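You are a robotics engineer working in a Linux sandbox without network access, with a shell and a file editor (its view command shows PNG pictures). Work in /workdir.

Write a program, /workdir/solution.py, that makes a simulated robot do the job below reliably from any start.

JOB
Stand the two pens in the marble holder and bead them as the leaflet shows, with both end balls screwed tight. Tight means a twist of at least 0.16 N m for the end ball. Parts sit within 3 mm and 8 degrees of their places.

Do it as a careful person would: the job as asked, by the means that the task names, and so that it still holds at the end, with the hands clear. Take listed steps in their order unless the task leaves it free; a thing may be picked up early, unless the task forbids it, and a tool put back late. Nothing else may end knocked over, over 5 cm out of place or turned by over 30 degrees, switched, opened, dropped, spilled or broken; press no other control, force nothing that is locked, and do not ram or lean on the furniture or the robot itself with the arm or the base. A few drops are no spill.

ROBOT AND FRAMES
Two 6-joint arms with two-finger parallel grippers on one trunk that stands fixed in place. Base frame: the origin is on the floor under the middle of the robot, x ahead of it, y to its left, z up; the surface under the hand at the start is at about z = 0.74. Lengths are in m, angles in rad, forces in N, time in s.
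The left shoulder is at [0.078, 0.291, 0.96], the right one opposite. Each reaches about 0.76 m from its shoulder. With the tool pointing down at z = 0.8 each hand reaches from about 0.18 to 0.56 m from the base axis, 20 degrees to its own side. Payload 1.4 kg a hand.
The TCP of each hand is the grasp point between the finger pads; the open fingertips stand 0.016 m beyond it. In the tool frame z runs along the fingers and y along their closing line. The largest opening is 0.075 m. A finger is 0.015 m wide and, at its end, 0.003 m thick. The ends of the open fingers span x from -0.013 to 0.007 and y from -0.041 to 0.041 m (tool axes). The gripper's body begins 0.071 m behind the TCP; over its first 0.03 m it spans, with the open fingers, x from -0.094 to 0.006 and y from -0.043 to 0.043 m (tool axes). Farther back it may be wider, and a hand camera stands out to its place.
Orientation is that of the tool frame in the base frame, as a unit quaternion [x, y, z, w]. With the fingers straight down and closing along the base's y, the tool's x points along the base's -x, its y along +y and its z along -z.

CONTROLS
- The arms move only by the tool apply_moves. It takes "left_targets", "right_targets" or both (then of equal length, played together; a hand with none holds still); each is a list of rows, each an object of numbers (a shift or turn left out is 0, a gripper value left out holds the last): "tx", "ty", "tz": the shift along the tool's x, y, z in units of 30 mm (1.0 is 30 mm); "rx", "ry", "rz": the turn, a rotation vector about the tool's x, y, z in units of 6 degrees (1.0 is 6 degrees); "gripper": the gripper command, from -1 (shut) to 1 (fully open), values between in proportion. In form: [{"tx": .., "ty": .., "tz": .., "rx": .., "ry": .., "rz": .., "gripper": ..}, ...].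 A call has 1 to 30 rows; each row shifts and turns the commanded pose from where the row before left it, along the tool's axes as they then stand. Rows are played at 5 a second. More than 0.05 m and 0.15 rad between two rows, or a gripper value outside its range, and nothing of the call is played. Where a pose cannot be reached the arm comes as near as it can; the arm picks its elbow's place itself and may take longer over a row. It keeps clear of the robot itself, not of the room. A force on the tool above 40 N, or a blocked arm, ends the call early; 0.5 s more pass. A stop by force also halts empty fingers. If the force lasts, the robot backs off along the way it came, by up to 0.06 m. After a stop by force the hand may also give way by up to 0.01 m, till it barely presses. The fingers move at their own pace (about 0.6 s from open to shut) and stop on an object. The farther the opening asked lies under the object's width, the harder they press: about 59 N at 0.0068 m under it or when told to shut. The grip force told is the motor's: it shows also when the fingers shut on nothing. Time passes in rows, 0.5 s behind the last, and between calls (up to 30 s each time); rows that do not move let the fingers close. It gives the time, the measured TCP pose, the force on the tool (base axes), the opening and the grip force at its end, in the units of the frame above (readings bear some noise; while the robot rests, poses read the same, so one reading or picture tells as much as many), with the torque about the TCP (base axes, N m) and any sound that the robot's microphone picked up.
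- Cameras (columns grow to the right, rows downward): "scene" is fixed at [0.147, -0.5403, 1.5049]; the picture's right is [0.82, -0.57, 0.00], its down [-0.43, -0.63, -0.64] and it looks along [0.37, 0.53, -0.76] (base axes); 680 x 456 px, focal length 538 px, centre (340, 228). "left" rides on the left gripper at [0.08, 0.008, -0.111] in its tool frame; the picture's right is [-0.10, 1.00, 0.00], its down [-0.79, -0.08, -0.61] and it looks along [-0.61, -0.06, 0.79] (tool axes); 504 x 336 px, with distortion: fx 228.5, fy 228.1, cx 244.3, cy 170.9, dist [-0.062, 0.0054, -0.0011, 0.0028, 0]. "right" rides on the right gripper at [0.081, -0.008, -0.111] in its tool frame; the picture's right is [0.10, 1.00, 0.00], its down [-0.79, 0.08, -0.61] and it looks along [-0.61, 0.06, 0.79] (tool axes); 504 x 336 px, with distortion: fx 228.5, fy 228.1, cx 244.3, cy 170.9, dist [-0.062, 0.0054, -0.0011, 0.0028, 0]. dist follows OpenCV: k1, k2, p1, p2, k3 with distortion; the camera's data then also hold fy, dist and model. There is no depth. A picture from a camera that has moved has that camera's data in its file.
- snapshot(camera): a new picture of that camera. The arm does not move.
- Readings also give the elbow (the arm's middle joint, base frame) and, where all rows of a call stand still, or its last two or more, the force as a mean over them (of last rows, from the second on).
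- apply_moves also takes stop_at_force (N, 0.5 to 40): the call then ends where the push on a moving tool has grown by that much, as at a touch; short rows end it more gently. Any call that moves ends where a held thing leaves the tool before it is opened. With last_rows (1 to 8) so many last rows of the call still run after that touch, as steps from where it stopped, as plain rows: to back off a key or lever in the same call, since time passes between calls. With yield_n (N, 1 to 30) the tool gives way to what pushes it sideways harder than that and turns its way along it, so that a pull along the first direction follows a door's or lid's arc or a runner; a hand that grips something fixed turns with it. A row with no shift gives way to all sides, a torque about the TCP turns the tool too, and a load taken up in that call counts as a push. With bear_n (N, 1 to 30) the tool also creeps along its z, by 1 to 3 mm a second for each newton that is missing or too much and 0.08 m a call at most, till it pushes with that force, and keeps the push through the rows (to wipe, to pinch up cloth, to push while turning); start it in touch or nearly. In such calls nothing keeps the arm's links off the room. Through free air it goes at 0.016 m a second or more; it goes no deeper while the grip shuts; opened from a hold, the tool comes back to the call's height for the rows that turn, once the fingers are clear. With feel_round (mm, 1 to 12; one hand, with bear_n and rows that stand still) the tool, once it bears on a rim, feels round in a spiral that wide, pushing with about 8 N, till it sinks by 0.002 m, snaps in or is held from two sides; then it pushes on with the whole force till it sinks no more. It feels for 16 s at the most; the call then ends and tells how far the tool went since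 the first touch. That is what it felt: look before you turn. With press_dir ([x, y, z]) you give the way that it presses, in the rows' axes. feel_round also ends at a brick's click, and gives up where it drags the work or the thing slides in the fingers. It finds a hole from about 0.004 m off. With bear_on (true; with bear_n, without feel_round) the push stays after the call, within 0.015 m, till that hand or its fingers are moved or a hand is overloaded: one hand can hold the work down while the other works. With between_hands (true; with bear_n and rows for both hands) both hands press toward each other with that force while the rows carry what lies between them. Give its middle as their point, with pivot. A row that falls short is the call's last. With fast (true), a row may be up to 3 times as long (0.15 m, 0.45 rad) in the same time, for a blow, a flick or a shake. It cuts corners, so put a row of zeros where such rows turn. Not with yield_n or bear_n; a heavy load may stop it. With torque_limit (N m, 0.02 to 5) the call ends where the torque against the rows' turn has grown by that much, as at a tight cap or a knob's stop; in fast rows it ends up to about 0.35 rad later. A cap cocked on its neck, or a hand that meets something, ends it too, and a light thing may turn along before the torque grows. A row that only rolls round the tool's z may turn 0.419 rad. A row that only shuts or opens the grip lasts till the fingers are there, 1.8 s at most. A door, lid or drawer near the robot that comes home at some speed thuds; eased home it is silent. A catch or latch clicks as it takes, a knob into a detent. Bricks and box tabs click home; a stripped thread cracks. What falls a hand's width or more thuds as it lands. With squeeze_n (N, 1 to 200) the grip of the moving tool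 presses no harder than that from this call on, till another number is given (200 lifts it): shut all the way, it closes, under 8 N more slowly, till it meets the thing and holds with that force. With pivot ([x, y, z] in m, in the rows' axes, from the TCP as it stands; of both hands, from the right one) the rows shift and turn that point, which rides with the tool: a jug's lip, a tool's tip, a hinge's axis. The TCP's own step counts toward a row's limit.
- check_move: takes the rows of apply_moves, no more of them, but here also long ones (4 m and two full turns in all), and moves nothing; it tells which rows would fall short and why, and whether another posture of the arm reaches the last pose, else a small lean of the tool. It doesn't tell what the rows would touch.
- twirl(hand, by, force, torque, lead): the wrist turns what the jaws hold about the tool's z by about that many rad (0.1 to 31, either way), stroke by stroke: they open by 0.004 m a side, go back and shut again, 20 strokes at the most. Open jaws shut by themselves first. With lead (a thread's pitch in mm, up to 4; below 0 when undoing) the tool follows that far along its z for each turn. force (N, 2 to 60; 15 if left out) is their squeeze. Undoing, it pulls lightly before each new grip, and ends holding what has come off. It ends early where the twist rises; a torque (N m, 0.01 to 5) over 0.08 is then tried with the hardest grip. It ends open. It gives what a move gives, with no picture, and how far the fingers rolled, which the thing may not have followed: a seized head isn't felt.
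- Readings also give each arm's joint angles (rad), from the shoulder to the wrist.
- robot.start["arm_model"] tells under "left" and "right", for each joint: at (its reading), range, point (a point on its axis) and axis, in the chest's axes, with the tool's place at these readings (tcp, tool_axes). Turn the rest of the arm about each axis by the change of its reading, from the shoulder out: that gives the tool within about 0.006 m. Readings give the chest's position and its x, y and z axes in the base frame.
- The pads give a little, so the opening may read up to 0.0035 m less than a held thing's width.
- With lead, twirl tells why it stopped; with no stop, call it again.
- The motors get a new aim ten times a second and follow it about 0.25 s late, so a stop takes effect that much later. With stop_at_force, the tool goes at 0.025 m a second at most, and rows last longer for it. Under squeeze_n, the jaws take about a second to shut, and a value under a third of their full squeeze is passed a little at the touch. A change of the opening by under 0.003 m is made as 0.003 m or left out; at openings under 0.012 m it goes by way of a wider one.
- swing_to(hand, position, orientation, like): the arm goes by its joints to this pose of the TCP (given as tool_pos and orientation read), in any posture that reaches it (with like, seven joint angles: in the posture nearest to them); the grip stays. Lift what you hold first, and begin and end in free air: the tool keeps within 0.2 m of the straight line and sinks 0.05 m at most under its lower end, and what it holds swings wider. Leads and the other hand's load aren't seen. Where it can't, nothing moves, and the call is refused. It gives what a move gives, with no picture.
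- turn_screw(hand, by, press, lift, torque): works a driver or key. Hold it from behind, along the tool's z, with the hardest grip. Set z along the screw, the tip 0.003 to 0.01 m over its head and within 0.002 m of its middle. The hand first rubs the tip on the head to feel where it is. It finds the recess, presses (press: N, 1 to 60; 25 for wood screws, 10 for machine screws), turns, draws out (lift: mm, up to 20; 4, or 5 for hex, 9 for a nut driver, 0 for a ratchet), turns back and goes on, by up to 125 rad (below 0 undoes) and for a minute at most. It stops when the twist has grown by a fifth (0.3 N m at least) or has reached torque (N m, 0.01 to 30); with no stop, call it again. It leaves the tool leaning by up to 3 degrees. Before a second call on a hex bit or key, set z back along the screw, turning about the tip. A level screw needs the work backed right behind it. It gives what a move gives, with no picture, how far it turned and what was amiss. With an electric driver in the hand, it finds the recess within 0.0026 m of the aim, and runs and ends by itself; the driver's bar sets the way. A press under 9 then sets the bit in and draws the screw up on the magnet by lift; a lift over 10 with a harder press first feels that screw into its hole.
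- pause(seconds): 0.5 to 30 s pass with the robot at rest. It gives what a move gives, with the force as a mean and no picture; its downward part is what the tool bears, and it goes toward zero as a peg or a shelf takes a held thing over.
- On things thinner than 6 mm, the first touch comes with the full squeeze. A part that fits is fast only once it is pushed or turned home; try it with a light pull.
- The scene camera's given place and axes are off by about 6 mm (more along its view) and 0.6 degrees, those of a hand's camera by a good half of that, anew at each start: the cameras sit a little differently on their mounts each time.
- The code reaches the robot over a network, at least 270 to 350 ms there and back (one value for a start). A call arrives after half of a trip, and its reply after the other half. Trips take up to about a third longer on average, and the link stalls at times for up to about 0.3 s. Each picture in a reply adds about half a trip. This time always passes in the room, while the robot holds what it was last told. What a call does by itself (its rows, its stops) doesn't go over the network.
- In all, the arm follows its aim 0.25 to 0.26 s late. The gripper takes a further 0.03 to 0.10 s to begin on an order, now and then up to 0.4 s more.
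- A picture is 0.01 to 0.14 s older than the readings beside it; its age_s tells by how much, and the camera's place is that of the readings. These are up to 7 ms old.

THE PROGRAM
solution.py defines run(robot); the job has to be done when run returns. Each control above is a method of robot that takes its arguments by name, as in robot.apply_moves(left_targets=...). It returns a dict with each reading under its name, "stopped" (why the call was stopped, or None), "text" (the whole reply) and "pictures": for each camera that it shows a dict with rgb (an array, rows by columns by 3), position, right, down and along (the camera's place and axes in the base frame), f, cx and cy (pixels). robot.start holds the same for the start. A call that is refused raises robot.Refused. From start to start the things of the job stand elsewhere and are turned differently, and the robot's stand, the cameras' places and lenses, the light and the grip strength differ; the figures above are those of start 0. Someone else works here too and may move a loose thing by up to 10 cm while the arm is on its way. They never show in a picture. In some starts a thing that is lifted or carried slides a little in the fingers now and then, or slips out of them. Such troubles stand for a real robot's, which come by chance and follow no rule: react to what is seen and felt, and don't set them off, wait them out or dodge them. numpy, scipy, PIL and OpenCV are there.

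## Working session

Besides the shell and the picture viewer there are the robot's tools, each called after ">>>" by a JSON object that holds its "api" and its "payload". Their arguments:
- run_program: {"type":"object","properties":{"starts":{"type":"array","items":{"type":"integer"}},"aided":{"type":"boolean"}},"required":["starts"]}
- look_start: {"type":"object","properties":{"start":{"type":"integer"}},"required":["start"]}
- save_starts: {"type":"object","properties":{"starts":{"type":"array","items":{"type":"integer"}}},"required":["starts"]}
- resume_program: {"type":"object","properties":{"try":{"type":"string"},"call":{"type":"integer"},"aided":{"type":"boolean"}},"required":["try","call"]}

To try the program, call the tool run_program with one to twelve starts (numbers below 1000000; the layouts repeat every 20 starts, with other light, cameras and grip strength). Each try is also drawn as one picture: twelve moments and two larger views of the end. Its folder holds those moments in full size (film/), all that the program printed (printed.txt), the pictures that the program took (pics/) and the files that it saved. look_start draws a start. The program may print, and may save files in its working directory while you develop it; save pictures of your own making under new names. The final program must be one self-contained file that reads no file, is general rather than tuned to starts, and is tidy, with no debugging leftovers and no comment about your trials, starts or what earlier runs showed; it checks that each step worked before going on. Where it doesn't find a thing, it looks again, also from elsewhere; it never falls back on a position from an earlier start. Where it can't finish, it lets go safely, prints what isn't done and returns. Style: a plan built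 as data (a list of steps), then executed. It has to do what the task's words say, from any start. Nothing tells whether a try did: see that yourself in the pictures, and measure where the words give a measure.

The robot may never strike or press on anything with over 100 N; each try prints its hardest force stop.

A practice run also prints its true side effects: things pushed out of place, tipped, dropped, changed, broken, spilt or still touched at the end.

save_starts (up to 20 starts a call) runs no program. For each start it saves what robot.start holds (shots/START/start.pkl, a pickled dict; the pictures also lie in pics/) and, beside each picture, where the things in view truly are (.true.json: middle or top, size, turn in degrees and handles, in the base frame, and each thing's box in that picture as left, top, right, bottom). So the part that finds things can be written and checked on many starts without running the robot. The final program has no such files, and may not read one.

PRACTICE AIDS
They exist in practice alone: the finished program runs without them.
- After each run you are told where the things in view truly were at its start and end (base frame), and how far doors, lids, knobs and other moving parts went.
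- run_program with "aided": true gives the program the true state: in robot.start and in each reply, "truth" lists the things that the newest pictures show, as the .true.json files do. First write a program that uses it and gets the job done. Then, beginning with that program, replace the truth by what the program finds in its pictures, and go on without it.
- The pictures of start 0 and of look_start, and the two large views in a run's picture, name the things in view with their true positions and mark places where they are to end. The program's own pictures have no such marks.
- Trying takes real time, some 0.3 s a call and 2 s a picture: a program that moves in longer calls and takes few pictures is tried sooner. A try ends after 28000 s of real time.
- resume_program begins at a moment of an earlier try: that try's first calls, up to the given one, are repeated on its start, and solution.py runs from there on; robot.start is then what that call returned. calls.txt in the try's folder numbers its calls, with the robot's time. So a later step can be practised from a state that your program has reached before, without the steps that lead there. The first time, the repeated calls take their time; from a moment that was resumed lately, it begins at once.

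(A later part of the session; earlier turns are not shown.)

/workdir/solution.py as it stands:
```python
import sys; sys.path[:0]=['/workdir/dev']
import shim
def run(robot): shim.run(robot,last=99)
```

```bash
cd /workdir; ls; ls dev | head -100; wc -l src/*.py; cat dev/go.sh; cat dev/final.py
```

```text
dev
pics
runs
shots
solution.py
src
start0
tmp
__pycache__
aik.py
build.py
cal0.py
cal_0.pkl
cal_14.pkl
cal_15.pkl
cal_7.pkl
cases.py
choose.py
ck.py
collect.py
data.py
devlog.py
e1.py
e2.py
e3.py
e4.py
e5.py
e6.py
ed.py
fake.py
final.py
fing.py
go.sh
gt.py
hyst.py
last.py
lib.py
mont.py
pics.py
probe.py
probe2.py
prog.py
prog045.py
replay.py
selfc.py
selfc2.py
shim.py
showlog.py
survey0.py
sv.py
sweep.py
t1.py
t10.py
t11.py
t12.py
t13.py
t14.py
t15.py
t16.py
t17.py
t18.py
t19.py
t2.py
t20.py
t21.py
t22.py
t23.py
t24.py
t25.py
t26.py
t27.py
t28.py
t29.py
t3.py
t30.py
t31.py
t32.py
t33.py
t34.py
t35.py
t36.py
t37.py
t38.py
t39.py
t4.py
t40.py
t41.py
t42.py
t43.py
t44.py
t45.py
t46.py
t47.py
t48.py
t49.py
t5.py
t50.py
t51.py
t52.py
t53.py
t54.py
t55.py
t56.py
t57.py
t58.py
t59.py
t6.py
t60.py
   491 src/p1_core.py
   183 src/p2a_view.py
   128 src/p2b_maps.py
    97 src/p3_calib.py
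   588 src/p4_scene.py
   385 src/p5_plan.py
   216 src/p6_look.py
   424 src/p7_hands.py
   198 src/p8_job.py
  2710 total
#!/bin/bash
# builds the program; go.sh [arguments for shim.run]
cd /workdir/dev; python3 -c "import build; build.module()" || exit 1
cat > /workdir/solution.py <<F
import sys; sys.path[:0]=['/workdir/dev']
import shim
def run(robot): shim.run(robot,$1)
F
"builds the self-contained solution.py: the sources without their notes"
import ast,build
src=build.source(); lines=src.split('\n'); drop=set()
for node in ast.walk(ast.parse(src)):
    if isinstance(node,ast.Expr) and isinstance(node.value,ast.Call) and getattr(node.value.func,'id','')=='note': drop|=set(range(node.lineno-1,node.end_lineno))
    if isinstance(node,ast.FunctionDef) and node.name=='note': drop|=set(range(node.lineno-3,node.end_lineno))
out='\n'.join(l for i,l in enumerate(lines) if i not in drop)
tree=ast.parse(out); assert 'note(' not in out.replace('note_mount(','')
# names that are set or imported but never used
used={n.id for n in ast.walk(tree) if isinstance(n,ast.Name) and isinstance(n.ctx,ast.Load)}|{n.attr for n in ast.walk(tree) if isinstance(n,ast.Attribute) and isinstance(n.ctx,ast.Load)}
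for n in ast.walk(tree):
    if isinstance(n,(ast.FunctionDef,ast.ClassDef)) and n.name not in used and not n.name.startswith('__') and n.name!='run': print('unused def',n.name)
    if isinstance(n,ast.alias) and (n.asname or n.name) not in used: print('unused import',n.name)
    if isinstance(n,ast.Attribute) and isinstance(n.ctx,ast.Store) and n.attr not in used: print('unused attr',n.attr)
    if isinstance(n,ast.FunctionDef):
        loads={m.id for m in ast.walk(n) if isinstance(m,ast.Name) and isinstance(m.ctx,ast.Load)}
        for m in ast.walk(n):
            name=m.id if isinstance(m,ast.Name) and isinstance(m.ctx,ast.Store) else m.arg if isinstance(m,ast.arg) else None
            if name and name not in loads and not name.startswith('_') and name!='self': print('unused in',n.name,name)
for n in tree.body:
    for m in ast.walk(n) if isinstance(n,ast.Assign) else ():
        if isinstance(m,ast.Name) and isinstance(m.ctx,ast.Store) and m.id not in used and m.id!='_': print('unused const',m.id)
import builtins
stored={n.id for n in ast.walk(tree) if isinstance(n,ast.Name) and isinstance(n.ctx,ast.Store)}|{n.arg for n in ast.walk(tree) if isinstance(n,ast.arg)}|{n.name for n in ast.walk(tree) if isinstance(n,(ast.FunctionDef,ast.ClassDef,ast.ExceptHandler))}|{n.asname or n.name for n in ast.walk(tree) if isinstance(n,ast.alias)}
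print('undefined',{n.id for n in ast.walk(tree) if isinstance(n,ast.Name)}-stored-set(dir(builtins)))
print('lines',out.count('\n'),'long',[i+1 for i,l in enumerate(out.split('\n')) if len(l)>120])
open('/workdir/solution.py','w').write(out)
```

```bash
cd /workdir; cat src/p8_job.py
```

```text
# ----------------------------------------------------------------------------------------------
# The job
# ----------------------------------------------------------------------------------------------

ATTEMPTS = 6
LEFT, RIGHT = 1, -1


class Job(Hands):
    """The steps of the plan. Each can be begun anew after trouble, and goes on from where it had got to."""

    def __init__(self, robot):
        super().__init__(robot)
        self.holder_shifted = False

    def place_holder(self):
        """Leave the holder where it is, unless the hands could not screw the balls on there."""
        self.check_holder()
        self.bring_holder_in_reach()

    def bring_holder_in_reach(self):
        if self.holder_shifted or np.isfinite(self.planner.screwing_cost(self.scene.holder_pose())):
            return
        self.put_back()
        shift = self.planner.holder_shift()
        note("shift", shift and (shift.pose - self.scene.holder_pose(), shift.cost))
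        if shift:
            self.shift_holder(shift)
            self.holder_shifted = True
            self.check_holder()

    def clear_the_way(self):
        """Move the parts that the hands could no longer get at once the pens stand."""
        with self.scene.finished(self.scene.holder_pose()):
            barred = [bead for bead in self.scene.beads if bead.name not in SPARES
                      and not any(self.planner.table_grasps(arm, bead, bead.middle) for arm in self.arms)]
            threading = [self.planner.threading_pitches(self.scene.pens["gold"], bead.name) for bead in barred]
        for barred_bead, costs in zip(barred, threading):
            bead = self.locate_bead(barred_bead.name, barred_bead.middle)
            transfer = self.planner.transfer(bead, costs)
            note("barred", bead.name, bool(transfer))
            if transfer:
                self.move_bead(bead, *transfer)

    def hole_on(self, side):
        """The hole that is on the robot's left or right, or the one that is still free."""
        taken = [pen.hole for pen in self.scene.pens.values() if pen.hole]
        return -taken[0] if taken else side * (1 if self.scene.holder.axes[1, 0] > 0 else -1)

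    def stand(self, name, side):
        camera = self.arms[0]
        if name not in self.scene.pens or not self.scene.pens[name].hole:
            if not self.held:
                pen = self.locate_pen(name)
                grasp = self.planner.pen_grasp(pen, self.hole_on(side))
                if not grasp:
                    raise NoRoom(f"the {name} pen is out of reach")
                self.pick_pen(pen, grasp)
            camera = self.insert_pen(self.hole_on(side))
        if not self.confirm(self.scene.pens[name], camera):
            del self.scene.pens[name]
            raise Trouble(f"the {name} pen does not stand in the holder")

    def move_bead(self, bead, pick, put, place):
        self.pick_bead(bead, pick)
        self.put_down(put.axes, place)

    def fetch(self, name, pen):
        """Pick up a bead so that it can be threaded, setting it down elsewhere first if need be."""
        threading = self.planner.threading_pitches(pen, name)
        for _ in range(4):
            bead = self.locate_bead(name, self.scene.holder.middle)
            grasp = self.planner.bead_grasp(bead, bead.middle, threading) if bead.axis[2] > 0.99 else None
            if grasp:
                return self.pick_bead(bead, grasp)
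            transfer = self.planner.transfer(bead, threading)
            if not transfer:
                raise NoRoom(f"the {name} is out of reach")
            self.move_bead(bead, *transfer)
        raise Trouble(f"the {name} will not stand upright")

    def thread(self, pen_name, name, place):
        """Put a bead or end ball on a pen, on top of as many others as its place says."""
        pen, camera = self.scene.pens[pen_name], self.arms[0]
        if len(pen.beads) == place:
            if not self.held:
                self.fetch(name, pen)
            camera = self.slip_on(pen)
        if not self.confirm(pen, camera):
            pen.beads.pop()
            raise Trouble(f"the {name} is not on the {pen_name} pen")

    def tighten(self, pen_name):
        pen = self.scene.pens[pen_name]
        self.check_holder()
        plan = self.planner.screwing(pen)
        if not plan:
            raise NoRoom(f"the hands cannot both get at the {pen_name} pen")
        self.screw_down(pen, plan)

    def inspect(self):
        self.check_holder()
        for pen in self.scene.pens.values():
            if not self.confirm(pen, self.arms[0]):
                raise Trouble(f"the {pen.name} pen does not look as it should")

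    def free_hands(self):
        """Draw both hands out of close quarters, the upper one first, and see if they still hold a part."""
        self.motion.call("pause", seconds=0.5)
        if self.held and not self.still_held():
            self.release()
        for arm in sorted(self.arms, key=lambda arm: -arm.pose()[0][2]):
            self.withdraw(arm)

    def put_back(self):
        if self.held:
            self.put_down(*self.origin)

    def recover(self):
        """Get ready for another attempt. A part stays in the hand only if the holder was the trouble."""
        for arm in self.arms:
            self.planner.shunned[arm].append(arm.q)
        self.free_hands()
        if self.scene.table:
            if not self.check_holder():
                self.put_back()
            self.bring_holder_in_reach()

    def attempt(self, step):
        """Carry out a step, with further attempts after trouble. Tells whether it is done."""
        self.planner.begin_anew()
        for number in range(ATTEMPTS):
            self.tidy_up()
            note("STEP", step.action.__name__, *step.arguments)
            try:
                if number:
                    self.recover()
                step.action(self, *step.arguments)
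                return True
            except Trouble as trouble:
                print(f"Trouble: {trouble}.")
                self.planner.leeway += 0.0015 * isinstance(trouble, NoRoom)
        return False

    def stand_clear(self):
        """Put back whatever is held and take both hands away, as far as that can safely be done."""
        for action, *arguments in ([self.free_hands], [self.put_back], *([self.park, arm] for arm in self.arms)):
            try:
                action(*arguments)
            except Trouble as trouble:
                print(f"Trouble: {trouble}.")


class Step(NamedTuple):
    """A line of the plan. If a vital one cannot be done, the job ends there."""
    text: str
    action: Callable
    arguments: tuple = ()
    vital: bool = True


BEADS = {"gold": ("pink round", "white disc", "green melon", "white disc", "pink round"),
         "purple": ("teal round", "yellow hexagon", "brown barrel", "orange hexagon")}
SPARES = ("red hexagon", "blue round", "black disc")
PLAN = [
    Step("find the parts", Job.survey),
    Step("have the holder within reach", Job.place_holder),
    Step("move parts that the pens would bar", Job.clear_the_way, vital=False),
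    Step("stand the gold pen in the holder", Job.stand, ("gold", LEFT)),
    Step("stand the purple pen in the holder", Job.stand, ("purple", RIGHT)),
    *(Step(f"thread bead {place + 1} of the {pen} pen ({bead})", Job.thread, (pen, bead, place))
      for pen, beads in BEADS.items() for place, bead in enumerate(beads)),
    Step("set an end ball on the gold pen", Job.thread, ("gold", "end ball", len(BEADS["gold"]))),
    Step("screw the gold pen's end ball tight", Job.tighten, ("gold",), vital=False),
    Step("set an end ball on the purple pen", Job.thread, ("purple", "end ball", len(BEADS["purple"]))),
    Step("screw the purple pen's end ball tight", Job.tighten, ("purple",)),
    Step("see that both pens look as in the leaflet", Job.inspect),
]


def run(robot):
    job, undone = Job(robot), list(PLAN)
    try:
        for step in PLAN:
            if job.attempt(step):
                undone.remove(step)
            elif step.vital:
                break
            else:
                job.stand_clear()
    finally:
        job.stand_clear()
        if undone:
            print("Not done: " + "; ".join(step.text for step in undone) + ".")
        else:
            print("Both pens stand beaded in the holder, with their end balls tight.")
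```

```bash
cd /workdir; cat src/p7_hands.py
```

```text
# ----------------------------------------------------------------------------------------------
# Handling
# ----------------------------------------------------------------------------------------------

GENTLE, FULL = 25, 200
GAP, TEST_PULL, OVER_BALL = 0.008, 0.02, 0.028
TIGHT = 0.18

# Where to aim, one try after the other, beside the place that the pictures give: ahead and to the side.
NUDGES = [(0, 0), (0, 0), (1, 0), (-1, 0), (0, 1), (0, -1), (0, 0), (1.5, 0), (-1.5, 0)]


class Hands(Observer):
    """The skills: picking up, putting down, standing a pen, threading and screwing."""

    def __init__(self, robot):
        super().__init__(robot)
        self.held = self.grasp = self.origin = None

    def hold(self, thing, grasp):
        """Note what a hand holds now, as balls in its tool frame."""
        self.held, self.grasp = thing, grasp
        if isinstance(thing, Pen):
            along = np.linspace(PEN_TIP + 0.004, ROD_END, 14)[:, None] - PEN_GRIP
            grasp.arm.load = np.c_[grasp.spot + along * thing.axis @ grasp.axes, [0.006] * len(along)]
        else:
            grasp.arm.load = np.r_[grasp.spot, thing.kind.foot][None]

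    def held_pose(self):
        """Where the gripped spot is now, and the axis of the held thing."""
        tcp, axes = self.grasp.arm.pose()
        return tcp + axes @ self.grasp.spot, axes @ self.grasp.axes.T @ self.held.axis

    def release(self):
        self.last_seen = self.held_pose()[0]
        self.motion.grip(self.grasp.arm, self.grasp.opening)
        self.held, self.grasp.arm.load = None, np.zeros((0, 4))

    def still_held(self):
        width = 2 * ROD_RADIUS if isinstance(self.held, Pen) else self.held.kind.width
        return max(width - 0.006, 0.0012) < self.grasp.arm.width < width + 0.002

    def check_grip(self):
        """Raise if the thing is not between the fingers, or has slipped out."""
        if not self.still_held():
            name, arm = self.held.name, self.grasp.arm
            note("width", arm.width * 1e3)
            self.release()
            raise Trouble(f"the {arm.name} hand does not hold the {name}")

    def lift(self, arm, height):
        point = arm.pose()[0]
        self.motion.slide(arm, point + min(0.015, height) * way_up(point), touch=25)
        self.motion.slide(arm, point + height * way_up(point), pace=STEADY)

    def withdraw(self, arm):
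        """Free a hand from close quarters: back along its fingers if they lie flat and are empty, else up."""
        loaded = len(arm.load) > 0
        if not loaded and arm.squeeze > 5:
            self.motion.grip(arm, min(arm.width + 0.014, FULLY_OPEN))
        if arm.clearance(arm.q, arm.width, self.obstacles()) < 0.015:
            point, axes = arm.pose()
            way = -axes[:, 2] if axes[2, 2] > -0.55 and not loaded else way_up(point)
            steps = point + np.arange(0.01, 0.065, 0.01)[:, None] * way
            reachable = np.cumprod(arm.joints_for(steps, axes)[1] > 0.02).sum()
            if reachable:
                self.motion.slide(arm, steps[reachable - 1], touch=20)

    def descend(self, arm, point, axes, touch, pace=SLOW, within=np.inf):
        """Go down to a pose, or till something is touched. Gives how far above it the tool ends.

        The joints' friction can feign a touch, so within a height it goes on as long as it gains ground.
        """
        short = (arm.pose()[0] - point)[2]
        while True:
            stopped = self.motion.slide(arm, point, axes, pace, touch)
            before, short = short, (arm.pose()[0] - point)[2]
            if not stopped or not 0.002 < short < min(before - 0.001, within):
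                return short

    def reach_for(self, grasp, point, sighted):
        """Bring the open hand round a spot of a lying thing. sighted(view) gives the spot anew, or None."""
        arm, motion, up = grasp.arm, self.motion, way_up(point)
        self.park(motion.other(arm))
        motion.grip(arm, grasp.opening)
        self.go(arm, arm.joints_for(grasp.tool_at(point) + HOVER * up, grasp.axes)[0])
        for height in (HOVER, NEAR):
            motion.slide(arm, grasp.tool_at(point) + height * up, grasp.axes, touch=20)
            found = sighted(self.snap(arm))
            point = point if found is None else found
        motion.settle(arm, grasp.tool_at(point) + NEAR * up, 0.001)
        if self.descend(arm, grasp.tool_at(point), grasp.axes, 12) > 0.003:
            raise Trouble("the fingers met something on the way down")
        motion.settle(arm, grasp.tool_at(point), 0.0008)
        tcp, axes = arm.pose()
        self.origin = axes, point
        return replace(grasp, axes=axes, spot=(point - tcp) @ axes * [1, 0, 1])

    def pick_bead(self, bead, grasp):
        def sighted(view):
            if not self.scene.outline_in_sight(view, bead):
                return None
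            if not self.scene.sight(view, bead, 0.005):
                raise Trouble(f"the {bead.name} is no longer where it was")
            self.calibration.adjust()
            ray = view.axes @ bead.mark.sightings[-1][1]
            return view.eye + ray * dot(ray, bead.middle - view.eye)

        grasp = self.reach_for(grasp, bead.middle, sighted)
        for squeeze in (GENTLE, FULL):
            self.motion.grip(grasp.arm, 0, squeeze)
        self.scene.beads.remove(bead)
        self.hold(bead, grasp)
        self.lift(grasp.arm, HOVER)
        self.check_grip()
        note("picked", bead.name, grasp.arm.name, grasp.spot * 1e3, grasp.arm.width * 1e3)

    def pick_pen(self, pen, grasp):
        views = []

        def sighted(view):
            views.append(view)
            fit = self.scene.fit_pen(pen, views, 0.001)
            note("pen fit", fit)
            if fit < 0.2 and view.shows(pen.middle, self.scene.screens()):
                raise Trouble(f"the {pen.name} pen is no longer where it was")
            return pen.at(PEN_GRIP)

        grasp = self.reach_for(grasp, pen.at(PEN_GRIP), sighted)
        self.motion.grip(grasp.arm, 0, FULL)
        del self.scene.pens[pen.name]
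        self.hold(pen, grasp)
        self.lift(grasp.arm, HOVER)
        self.check_grip()
        note("picked", pen.name, grasp.arm.name, grasp.spot * 1e3, grasp.arm.width * 1e3)

    def put_down(self, axes, place):
        """Set the held thing down, with the gripped spot at about this place."""
        arm, thing = self.grasp.arm, self.held
        point = place - axes @ self.grasp.spot
        self.park(self.motion.other(arm))
        self.go(arm, arm.joints_for(point + HOVER * way_up(place), axes)[0], STEADY)
        self.check_grip()
        self.motion.slide(arm, point + 0.008 * way_up(place), axes)
        self.descend(arm, point - 0.002 * UP, axes, 7, CREEP)
        middle, axis = self.held_pose()
        self.release()
        self.lift(arm, HOVER)
        if isinstance(thing, Pen):
            self.scene.pens[thing.name] = Pen(thing.name, middle - PEN_GRIP * axis, axis)
        else:
            self.scene.add_bead(thing.name, middle)

    def shift_holder(self, shift):
        """Grip the holder across its width and draw it over the table to a new pose."""
        scene, arm = self.scene, shift.grasp.arm

        def sighted(view):
            pose = scene.track_holder(view)
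            return None if pose is None else np.r_[pose[:2], scene.holder.middle[2]]

        grasp = self.reach_for(shift.grasp, scene.holder.middle, sighted)
        self.motion.grip(arm, 0, FULL)
        if abs(arm.width - 2 * HOLDER_HALF[1]) > 0.005:
            raise Trouble(f"the {arm.name} hand missed the holder")
        axes = turn((shift.pose - scene.holder_pose())[2] * UP) @ grasp.axes
        scene.set_holder(shift.pose)
        self.motion.slide(arm, scene.holder.middle - axes @ grasp.spot + 0.002 * UP, axes, CREEP)
        self.motion.grip(arm, FULLY_OPEN)
        self.lift(arm, HOVER)

    def line_up(self, axes, point, cameras, offset, tolerance):
        """Where the tool has to be to have the held thing over its target, starting from a guess.

        offset(view) tells how far across the view the target lies from the thing, or gives None.
        """
        arm = self.grasp.arm
        for _ in range(3):
            self.motion.slide(arm, point, axes)
            self.motion.settle(arm, point, 0.0012)
            tcp, views = arm.pose()[0], [self.snap(camera) for camera in cameras]
            seen = [(sideways(view, self.held_pose()[0]), offset(view)) for view in views]
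            seen = [(side, shift + dot(side, tcp - point)) for side, shift in seen if shift is not None]
            if not seen:
                raise Trouble("the target is not where it was")
            sides, shifts = map(np.array, zip(*seen))
            point = point + np.linalg.solve(sides.T @ sides + 0.02 * np.eye(3), sides.T @ shifts)
            note("line up", (point - tcp) * 1e3)
            if norm((point - tcp)[:2]) < tolerance:
                break
        return point

    def tries(self, axes, point, cameras, offset, step):
        """Line the held thing up anew for each try, and give where to aim and how hard to touch."""
        ways = np.array([np.cross(axes[:, 1], UP), axes[:, 1] * [1, 1, 0]])
        for number, nudge in enumerate(NUDGES):
            point = self.line_up(axes, point, cameras, offset, step)
            yield point + step * (nudge @ ways), 7 + 0.7 * number

    def take_positions(self, target, axes, posts):
        """Bring the held thing high over its target and post the other hand. Gives the cameras to use."""
        arm, other = self.grasp.arm, self.motion.other(self.grasp.arm)
        self.park(other)
        self.go(arm, arm.joints_for(target - axes @ self.grasp.spot, axes)[0], STEADY)
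        self.check_grip()
        for post in posts:
            path = self.route(other, post)
            if path is not None:
                with suppress(FallsShort):
                    self.motion.follow(other, path, FAST)
                self.open_wide(other)
                return [arm, other]
        note("NO POST")
        return [arm]

    def bring_pen_over(self, side):
        """Hold the pen upright over a hole, whichever way it has turned in the fingers."""
        arm, hole = self.grasp.arm, self.scene.hole(side)
        for _ in range(3):
            attitudes = upright_attitudes(self.grasp.axes, self.held.axis)
            load, arm.load = arm.load, arm.load[:0]
            costs = self.planner.insertion_costs(arm, side, attitudes, self.grasp.spot)
            arm.load = load
            axes, posts = self.planner.watched(self.grasp, attitudes, costs, hole + (PEN_HANG + GAP) * UP,
                                              hole + 0.03 * UP, pen_rating)
            watch = self.take_positions(hole + (PEN_HANG + 0.03) * UP, axes, posts)
            axis, fit = fit_held_pen(self.snap(watch[-1]), self.held.name, *self.held_pose(), arm.pose()[1][:, 1])
            note("held pen", axis, fit)
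            if fit < 0.2:
                raise Trouble(f"the {self.held.name} pen cannot be made out in the hand")
            self.hold(replace(self.held, axis=axis), replace(self.grasp, axes=arm.pose()[1]))
            if axis[2] > np.cos(0.05):
                return axes, watch
        raise Trouble(f"the {self.held.name} pen keeps turning in the fingers")

    def insert_pen(self, side):
        """Stand the held pen in a hole. Gives an arm whose camera has it in sight."""
        axes, watch = self.bring_pen_over(side)
        scene, pen, grasp, arm, length = self.scene, self.held, self.grasp, self.grasp.arm, PEN_HANG

        def offset(view):
            spot, axis = self.held_pose()
            shift, fit = fit_lean(view, Pen(pen.name, spot - PEN_GRIP * axis, axis), PEN_TIP, [], 0.012)
            pose = scene.track_holder(view)
            note("pen", view.arm.name, shift * 1e3, fit)
            if pose is None or fit < 0.2:
                return None
            hole = np.r_[pose[:2], 0] + side * HOLE_OFFSET * level(pose[2])
            return dot(hole - spot + length * axis, sideways(view, spot)) - shift

        guess = scene.hole(side) + GAP * UP + length * pen.axis - axes @ grasp.spot
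        for point, touch in self.tries(axes, guess, watch[1:], offset, 0.003):
            self.motion.settle(arm, point, 0.001)
            short = self.descend(arm, point - (GAP + HOLE_DEPTH) * pen.axis, axes, touch + 3, within=HOLE_DEPTH - 0.004)
            note("inserted", short * 1e3, arm.force)
            if short < 0.015 or not self.still_held():
                break
            self.lift(arm, point[2] - arm.pose()[0][2])
        else:
            raise Trouble(f"the {pen.name} pen does not go into its hole")
        self.release()
        scene.pens[pen.name] = Pen(pen.name, pen.middle, pen.axis, side)
        scene.set_holder(scene.holder_pose())
        self.motion.slide(arm, arm.pose()[0] - 0.035 * axes[:, 2])
        return watch[-1]

    def slip_on(self, pen):
        """Lower the held bead or end ball onto a pen's rod. Gives an arm whose camera has it in sight."""
        scene, name, grasp, arm = self.scene, self.held.name, self.grasp, self.grasp.arm
        attitudes = upright_attitudes(grasp.axes, self.held.axis)
        costs = self.planner.threading_costs(arm, pen, name, attitudes, grasp.spot)
        above = pen.at(ROD_END) + (KINDS[name].foot + GAP) * UP
        axes, posts = self.planner.watched(grasp, attitudes, costs, above, above - 0.025 * UP, bead_rating)
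        watch = self.take_positions(above + 0.02 * UP, axes, posts)

        def offset(view):
            middle = fit_bead(view, name, *self.held_pose(), 0.004, arm)
            held = Box(self.held_pose()[0], (0, 0, 0), radius=0.8 * KINDS[name].foot)
            shift, fit = fit_lean(view, pen, ROD_END, scene.screens(pen) + [held], 0.007)
            note("rod", view.arm.name, shift * 1e3, fit)
            note("tints", pen_tints(view, pen, scene.screens(pen) + [held]))
            if middle is None or fit < 0.2 or (pen_tints(view, pen, scene.screens(pen) + [held]) < 0.4).all():
                return None
            return dot(pen.at(ROD_END) - middle, sideways(view, middle)) + shift

        for point, touch in self.tries(axes, above - axes @ grasp.spot, watch, offset, 0.0015):
            self.motion.settle(arm, point - 0.005 * UP)
            note("before", (arm.pose()[0] - point) * 1e3, np.cross(axes[:, 1], UP))
            depth = pen.lowering(name) + 0.003 * (name == "end ball")
            short = self.descend(arm, point - (GAP + depth) * UP, axes, touch, within=depth - 0.004)
            note("lowered", short * 1e3, arm.force, (arm.pose()[0] - point) * 1e3)
            if not self.still_held():
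                break
            if self.ball_has_caught(pen, watch) if name == "end ball" else short < depth - 0.007:
                break
        else:
            raise Trouble(f"the {name} does not go onto the rod")
        self.release()
        pen.beads.append(name)
        self.lift(arm, max(above[2] + 0.02 - arm.pose()[0][2], 0.03))
        return watch[-1]

    def ball_has_caught(self, pen, cameras):
        """Pull lightly at the held end ball. If it has caught on the thread, the pen comes up with it."""
        arm = self.grasp.arm
        low, axes = arm.pose()
        self.motion.slide(arm, low + TEST_PULL * UP)
        raised = replace(pen, middle=pen.middle + (arm.pose()[0] - low)[2] * UP)
        screens = self.scene.screens(pen) + [Box(self.held_pose()[0], (0, 0, 0), radius=0.008)]
        lead = 0
        for view in map(self.snap, cameras):
            lead += np.nansum(pen_tints(view, raised, screens) - pen_tints(view, pen, screens))
            note("pull", view.arm.name, pen_tints(view, raised, screens), pen_tints(view, pen, screens))
        if lead > 0:
            self.descend(arm, low, axes, 7)
        return lead > 0

    def sight_ball(self, ball, arm):
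        """Tie the calibration to an end ball on its pen, as this arm's camera sees it now."""
        view = self.snap(arm)
        found = fit_bead(view, ball.name, ball.middle, UP, 0.006)
        if found is not None:
            ball.mark.sightings.append((view, view.ray_to(found), 0.2))
            self.calibration.adjust()
        return found is not None

    def hover(self, plan, middle, heading):
        axes = attitude(heading, plan.pitch)
        with suppress(FallsShort):
            self.go(plan.turner, plan.turner.joints_for(middle - axes @ BALL_SPOT + OVER_BALL * UP, axes)[0])

    def survey_ball(self, pen, plan, place):
        """Look at a pen's end ball from along the stroke, ending above the stroke's beginning."""
        ball, seen = Bead("end ball", self.scene.new_mark(place)), 0
        for heading in plan.headings[[-1, len(plan.headings) // 2, 0]]:
            self.hover(plan, ball.middle, heading)
            seen += self.sight_ball(ball, plan.turner)
        if seen < 2:
            raise Trouble(f"the {pen.name} pen's end ball is not where it was")
        note("ball at", ball.middle * 1e3, (ball.middle - place) * 1e3)
        return ball

    def hold_barrel(self, pen, plan, ball):
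        grasp, arm, motion = plan.hold, plan.hold.arm, self.motion
        along = barrel_grip(np.arccos(-grasp.axes[2, 2]))
        leaning = replace(pen, axis=unit(ball.middle - self.scene.hole(pen.hole)))
        leaning.middle = ball.middle - pen.seats()[-1] * leaning.axis
        point = grasp.tool_at(leaning.at(along))
        motion.grip(arm, grasp.opening)
        self.go(arm, arm.joints_for(point - 0.045 * grasp.axes[:, 2], grasp.axes)[0])
        motion.slide(arm, point - 0.02 * grasp.axes[:, 2], grasp.axes)
        view = self.snap(arm)
        shift, fit = fit_lean(view, leaning, along, [self.scene.holder], 0.006)
        note("barrel", shift * 1e3, fit)
        if fit < 0.2:
            raise Trouble(f"the {pen.name} pen is not where it was")
        point = point + shift * sideways(view, pen.middle)
        motion.slide(arm, point, grasp.axes, touch=12)
        motion.settle(arm, point)
        motion.grip(arm, 0, FULL)
        note("holding", arm.width * 1e3, arm.force)
        if abs(arm.width - 2 * BARREL_RADIUS) > 0.0025:
            raise Trouble(f"the {arm.name} hand missed the {pen.name} pen's barrel")

    @staticmethod
    def arc(plan, middle, heading):
        """Joints, and their slack, that swing the turning hand round the ball's axis to a heading."""
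        arm, centre = plan.turner, plan.headings.mean()
        now = centre + heading_of(arm.pose()[1][:, 1] @ turn((centre + np.pi / 2) * UP))
        axes = attitude(np.linspace(now, heading, int(abs(heading - now) / 0.08) + 2), plan.pitch)
        return arm.joints_for(middle - axes @ BALL_SPOT, axes)

    def stroke(self, plan, middle, end, pace, twist=None):
        """Swing the turning hand to one end of the stroke. Tells if a twist stopped it."""
        path = self.arc(plan, middle, plan.headings[end])[0]
        return self.motion.follow(plan.turner, path[1:], pace, start=path[0], torque_limit=twist)

    def trim_stroke(self, plan, middle):
        """Shorten the stroke till the arm can make it beside the other one, with a little to spare."""
        self.hover(plan, middle, plan.headings.mean())
        for end, spare in ((0, 0.06), (-1, -0.06)):
            while not all(slack.min() > 0.01 and self.motion.can_follow(plan.turner, path) for path, slack in (
                    self.arc(plan, middle + rise * UP, plan.headings[end] + spare) for rise in (-0.004, OVER_BALL))):
                plan.headings = np.delete(plan.headings, end)
                note("trimmed", end, len(plan.headings))
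                if len(plan.headings) < 5:
                    raise Trouble(f"the {plan.turner.name} hand has no room to turn")

    def screw_down(self, pen, plan):
        """Hold a pen's barrel and turn its end ball, stroke by stroke, till it is tight."""
        arm, motion = plan.turner, self.motion
        self.park(plan.hold.arm)
        ball = self.survey_ball(pen, plan, pen.at(pen.seats()[-1]))
        self.park(arm)
        self.hold_barrel(pen, plan, ball)
        motion.grip(arm, BALL_OPENING)
        self.trim_stroke(plan, ball.middle)
        top = self.survey_ball(pen, plan, ball.middle).middle
        axes = attitude(plan.headings[0], plan.pitch)
        self.descend(arm, top - axes @ BALL_SPOT, axes, 12)
        stops, seat, enough = 0, pen.seats()[-1], max(pen.turns, THREAD_TURNS) + 2
        while stops < 3:
            middle = top - (seat - pen.seats()[-1]) * UP
            motion.slide(arm, middle - axes @ BALL_SPOT, axes)
            motion.settle(arm, middle - arm.pose()[1] @ BALL_SPOT, 0.0008)
            motion.grip(arm, 0, FULL)
            if abs(arm.width - KINDS["end ball"].width + 0.001) > 0.003:
                raise Trouble(f"the {arm.name} hand missed the {pen.name} pen's end ball")
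            begun = arm.pose()[1]
            stopped = self.stroke(plan, middle, -1, STEADY, TIGHT)
            turned = norm(turn_vector(arm.pose()[1] @ begun.T))
            stops = stops + 1 if stopped and turned < 0.5 else 0
            pen.turns += turned / (2 * np.pi)
            note("stroke", pen.turns, int(stopped), arm.width * 1e3, arm.squeeze, arm.force, arm.torque[2], plan.hold.arm.width * 1e3)
            motion.grip(arm, BALL_OPENING)
            if pen.turns > enough:
                raise Trouble(f"the {pen.name} pen's end ball does not get tight")
            self.stroke(plan, middle, 0, FAST)
        if pen.turns < THREAD_TURNS - 1:
            raise Trouble(f"the {pen.name} pen's end ball sticks before it is home")
        self.lift(arm, 0.03)
        self.withdraw(plan.hold.arm)
```

```bash
cd /workdir; cat src/p6_look.py
```

```text
# ----------------------------------------------------------------------------------------------
# Looking
# ----------------------------------------------------------------------------------------------


class Observer:
    """Takes pictures, and keeps the calibration and the scene up to date with them."""

    def __init__(self, robot):
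        self.motion = Motion(robot)
        self.arms = self.motion.arms
        self.calibration = Calibration(self.arms)
        self.scene = Scene(self.calibration)
        self.planner = Planner(self.motion, self.scene)
        self.last_seen = HANDY

    def obstacles(self, *but):
        return self.scene.obstacles(*but) if self.scene.table else [UNKNOWN_TABLE]

    def route(self, arm, q):
        return self.motion.route(arm, q, self.obstacles(), self.scene.keep_out)

    def go(self, arm, q, pace=FAST):
        path = self.route(arm, q)
        if path is None:
            raise Trouble(f"the {arm.name} arm has no clear way")
        self.motion.follow(arm, path, pace)

    def park(self, arm):
        q = posture(arm, *PARKED)
        if np.abs(q - arm.q).max() > 0.08:
            self.go(arm, q)

    def open_wide(self, arm):
        if arm.width < FULLY_OPEN - 0.005 and not len(arm.load):
            self.motion.grip(arm, FULLY_OPEN)

    def snap(self, arm):
        picture = self.motion.call("snapshot", camera=arm.name)["pictures"][arm.name]
        arm.note_mount(picture)
        self.calibration.views.append(View(arm, self.motion.other(arm), picture))
        return self.calibration.views[-1]

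    def look(self, arm, *but):
        """Take a picture and refine the calibration with the lying beads that it shows."""
        view = self.snap(arm)
        for bead in self.scene.beads:
            if bead not in but:
                self.scene.sight(view, bead, 0.004)
        self.calibration.adjust()
        return view

    def look_at(self, target, distance, elevation=1.0, earlier=(), *but):
        """A picture of a place from above, from another side than the earlier pictures."""
        ways = [unit(view.eye - target) for view in earlier]
        for arm, q in self.planner.outlooks(target, distance, elevation, ways, self.scene.screens(*but)):
            self.park(self.motion.other(arm))
            path = self.route(arm, q)
            if path is not None:
                with suppress(FallsShort):
                    self.motion.follow(arm, path, FAST)
                self.open_wide(arm)
                return self.look(arm, *but)
        raise Trouble("no camera can be brought to look there")

    def survey(self):
        """Look over the table with both cameras, calibrate the arms and find what is there."""
        for arm in self.arms[::-1]:
            self.park(arm)
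        views = []
        for arm in self.arms:
            own = []
            for pose in SURVEY:
                self.go(arm, posture(arm, *pose))
                own.append(self.snap(arm))
            self.park(arm)
            views += own
        self.make_sense_of(views)

    def make_sense_of(self, views):
        scene, calibration = self.scene, self.calibration
        for arm in self.arms:
            own = [view for view in views if view.arm is arm]
            arm.error[:] = 0
            arm.error[LENS_SHIFT] = arm.expected_error[LENS_SHIFT] = fit_mount(own)
            for view in own:
                view.place()
            arm.table_tone += table_tone(own)
        scene.pens, calibration.marks = {}, []
        calibration.bootstrap(views)
        for _ in range(2):
            scene.beads, calibration.marks = [], []
            scene.find_holder(views)
            scene.find_furnishing(views)
            for name in PEN_TONES:
                if name not in scene.pens:
                    scene.find_pen(name, views)
            scene.find_beads(views, [name for name, kind in KINDS.items() for _ in range(kind.wanted)])
            miss = calibration.adjust(4)
        note("survey", miss, len(scene.beads))
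        if miss > 1.5 or len(scene.beads) < 8:
            scene.table = None
            raise Trouble("the pictures of the table do not agree")

    def tidy_up(self):
        for view in self.calibration.views:
            view.forget()

    def look_round(self, target, distance, count, *but):
        views = []
        for _ in range(count):
            views.append(self.look_at(target, distance, 1.0, views, *but))
        return views

    def search(self, near, find):
        """Look round a place, then over the whole table, till find(views, area) has a result to give."""
        everywhere = np.stack(grid([0.3, 0.5], [-0.28, -0.06, 0.16, 0.34], [TABLE]), -1)
        for place in [near] + sorted(everywhere, key=lambda place: norm(place - near)):
            self.tidy_up()
            try:
                views = self.look_round(np.r_[place[:2], TABLE], 0.3, 3)
            except Trouble:
                continue
            found = find(views, place[:2] + np.array([[-0.17], [0.17]]))
            if found:
                return found
        raise Trouble("it is nowhere to be seen")

    def check_holder(self):
        """Look where the holder is, keeping clear of wherever it may be. Tells if it has been moved."""
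        scene, old = self.scene, self.scene.holder
        tall = any(pen.hole for pen in scene.pens.values())
        scene.keep_out = [Box(old.middle, (0.12, 0.09, 0.14 if tall else 0.02), old.axes, 0.02)
                          if old else UNKNOWN_TABLE]
        try:
            pose = scene.track_holder(self.look_at(old.middle + HOLDER_HALF[2] * UP, 0.26), 0.39) if old else None
            if pose is None:
                self.search(old.middle if old else HANDY, scene.find_holder)
            else:
                scene.set_holder(pose)
        finally:
            scene.keep_out = []
        return not old or np.abs(scene.holder.distance(old.corners())).max() > 0.005

    def confirm(self, pen, camera):
        """Whether a pen is seen standing with its newest part, by this camera or else from elsewhere."""
        views = [self.snap(camera)]
        while True:
            screens = self.scene.screens(pen)
            shares = pen_tints(views[-1], pen, screens)
            bare = bool(pen.beads) and pen.beads[-1] != "end ball" and bare_rod_fit(views[-1], pen, screens) > 0.28
            note("confirm", views[-1].arm.name, shares, bare)
            if shares[-1] > 0.6 and np.nanmean(shares) > 0.6 and not bare:
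                return True
            if len(views) == 4:
                return False
            if len(views) == 1:
                self.check_holder()
            views.append(self.look_at(pen.at(pen.stack_top()), 0.2, 0.4, views, pen))

    def locate_pen(self, name):
        """Look closely at a lying pen, and search for it if it is not where it was."""
        scene = self.scene
        near = scene.pens[name].at(-0.02) if name in scene.pens else self.last_seen
        for _ in range(3):
            if name in scene.pens:
                near = scene.pens[name].at(-0.02)
                views = self.look_round(near, 0.22, 2)
                if scene.find_pen(name, views, near[:2] + np.array([[-0.08], [0.08]]), scene.pens.pop(name).axis):
                    return scene.pens[name]
            self.search(near, lambda views, area: scene.find_pen(name, views, area))
        raise Trouble(f"the {name} pen cannot be made out")

    def examine(self, bead):
        """Look closely at a lying bead for its place and its axis. False if it is not there."""
        scene, views, fit = self.scene, [], None
        bead.mark = scene.new_mark(bead.middle)
        for elevation in (1.15, 0.7, 1.3, 0.9):
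            views.append(self.look_at(bead.middle, 0.18, elevation, views, bead))
            if scene.sight(views[-1], bead, 0.008):
                self.calibration.adjust()
            if len(views) - len(bead.mark.sightings) > 1:
                break
            fit = scene.fit_axis(bead, views) if len(bead.mark.sightings) > 1 else None
            if fit and fit[2] > 0.02:
                break
        if not fit:
            return False
        bead.mark.sightings.clear()
        bead.mark, bead.axis = scene.new_mark(fit[0]), fit[1]
        for view in views:
            scene.sight(view, bead, 0.002)
        self.calibration.adjust()
        note("examined", bead.name, bead.middle, bead.axis, fit[2], len(views))
        return True

    def locate_bead(self, name, wanted_at):
        """The lying bead of this kind nearest to a place, closely looked at. It is searched for if need be."""
        scene = self.scene
        bead = min((bead for bead in scene.beads if bead.name == name),
                   key=lambda bead: norm(bead.middle - wanted_at), default=None)
        if bead:
            if self.examine(bead):
                return bead
            scene.beads.remove(bead)
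            self.last_seen = bead.middle
        scene.decoys = []
        for _ in range(4):
            bead, = self.search(self.last_seen, lambda views, area: scene.find_beads(views, [name], area))
            if self.examine(bead):
                return bead
            scene.beads.remove(bead)
            scene.decoys += bead.boxes()
        raise Trouble(f"the {name} cannot be made out")
```

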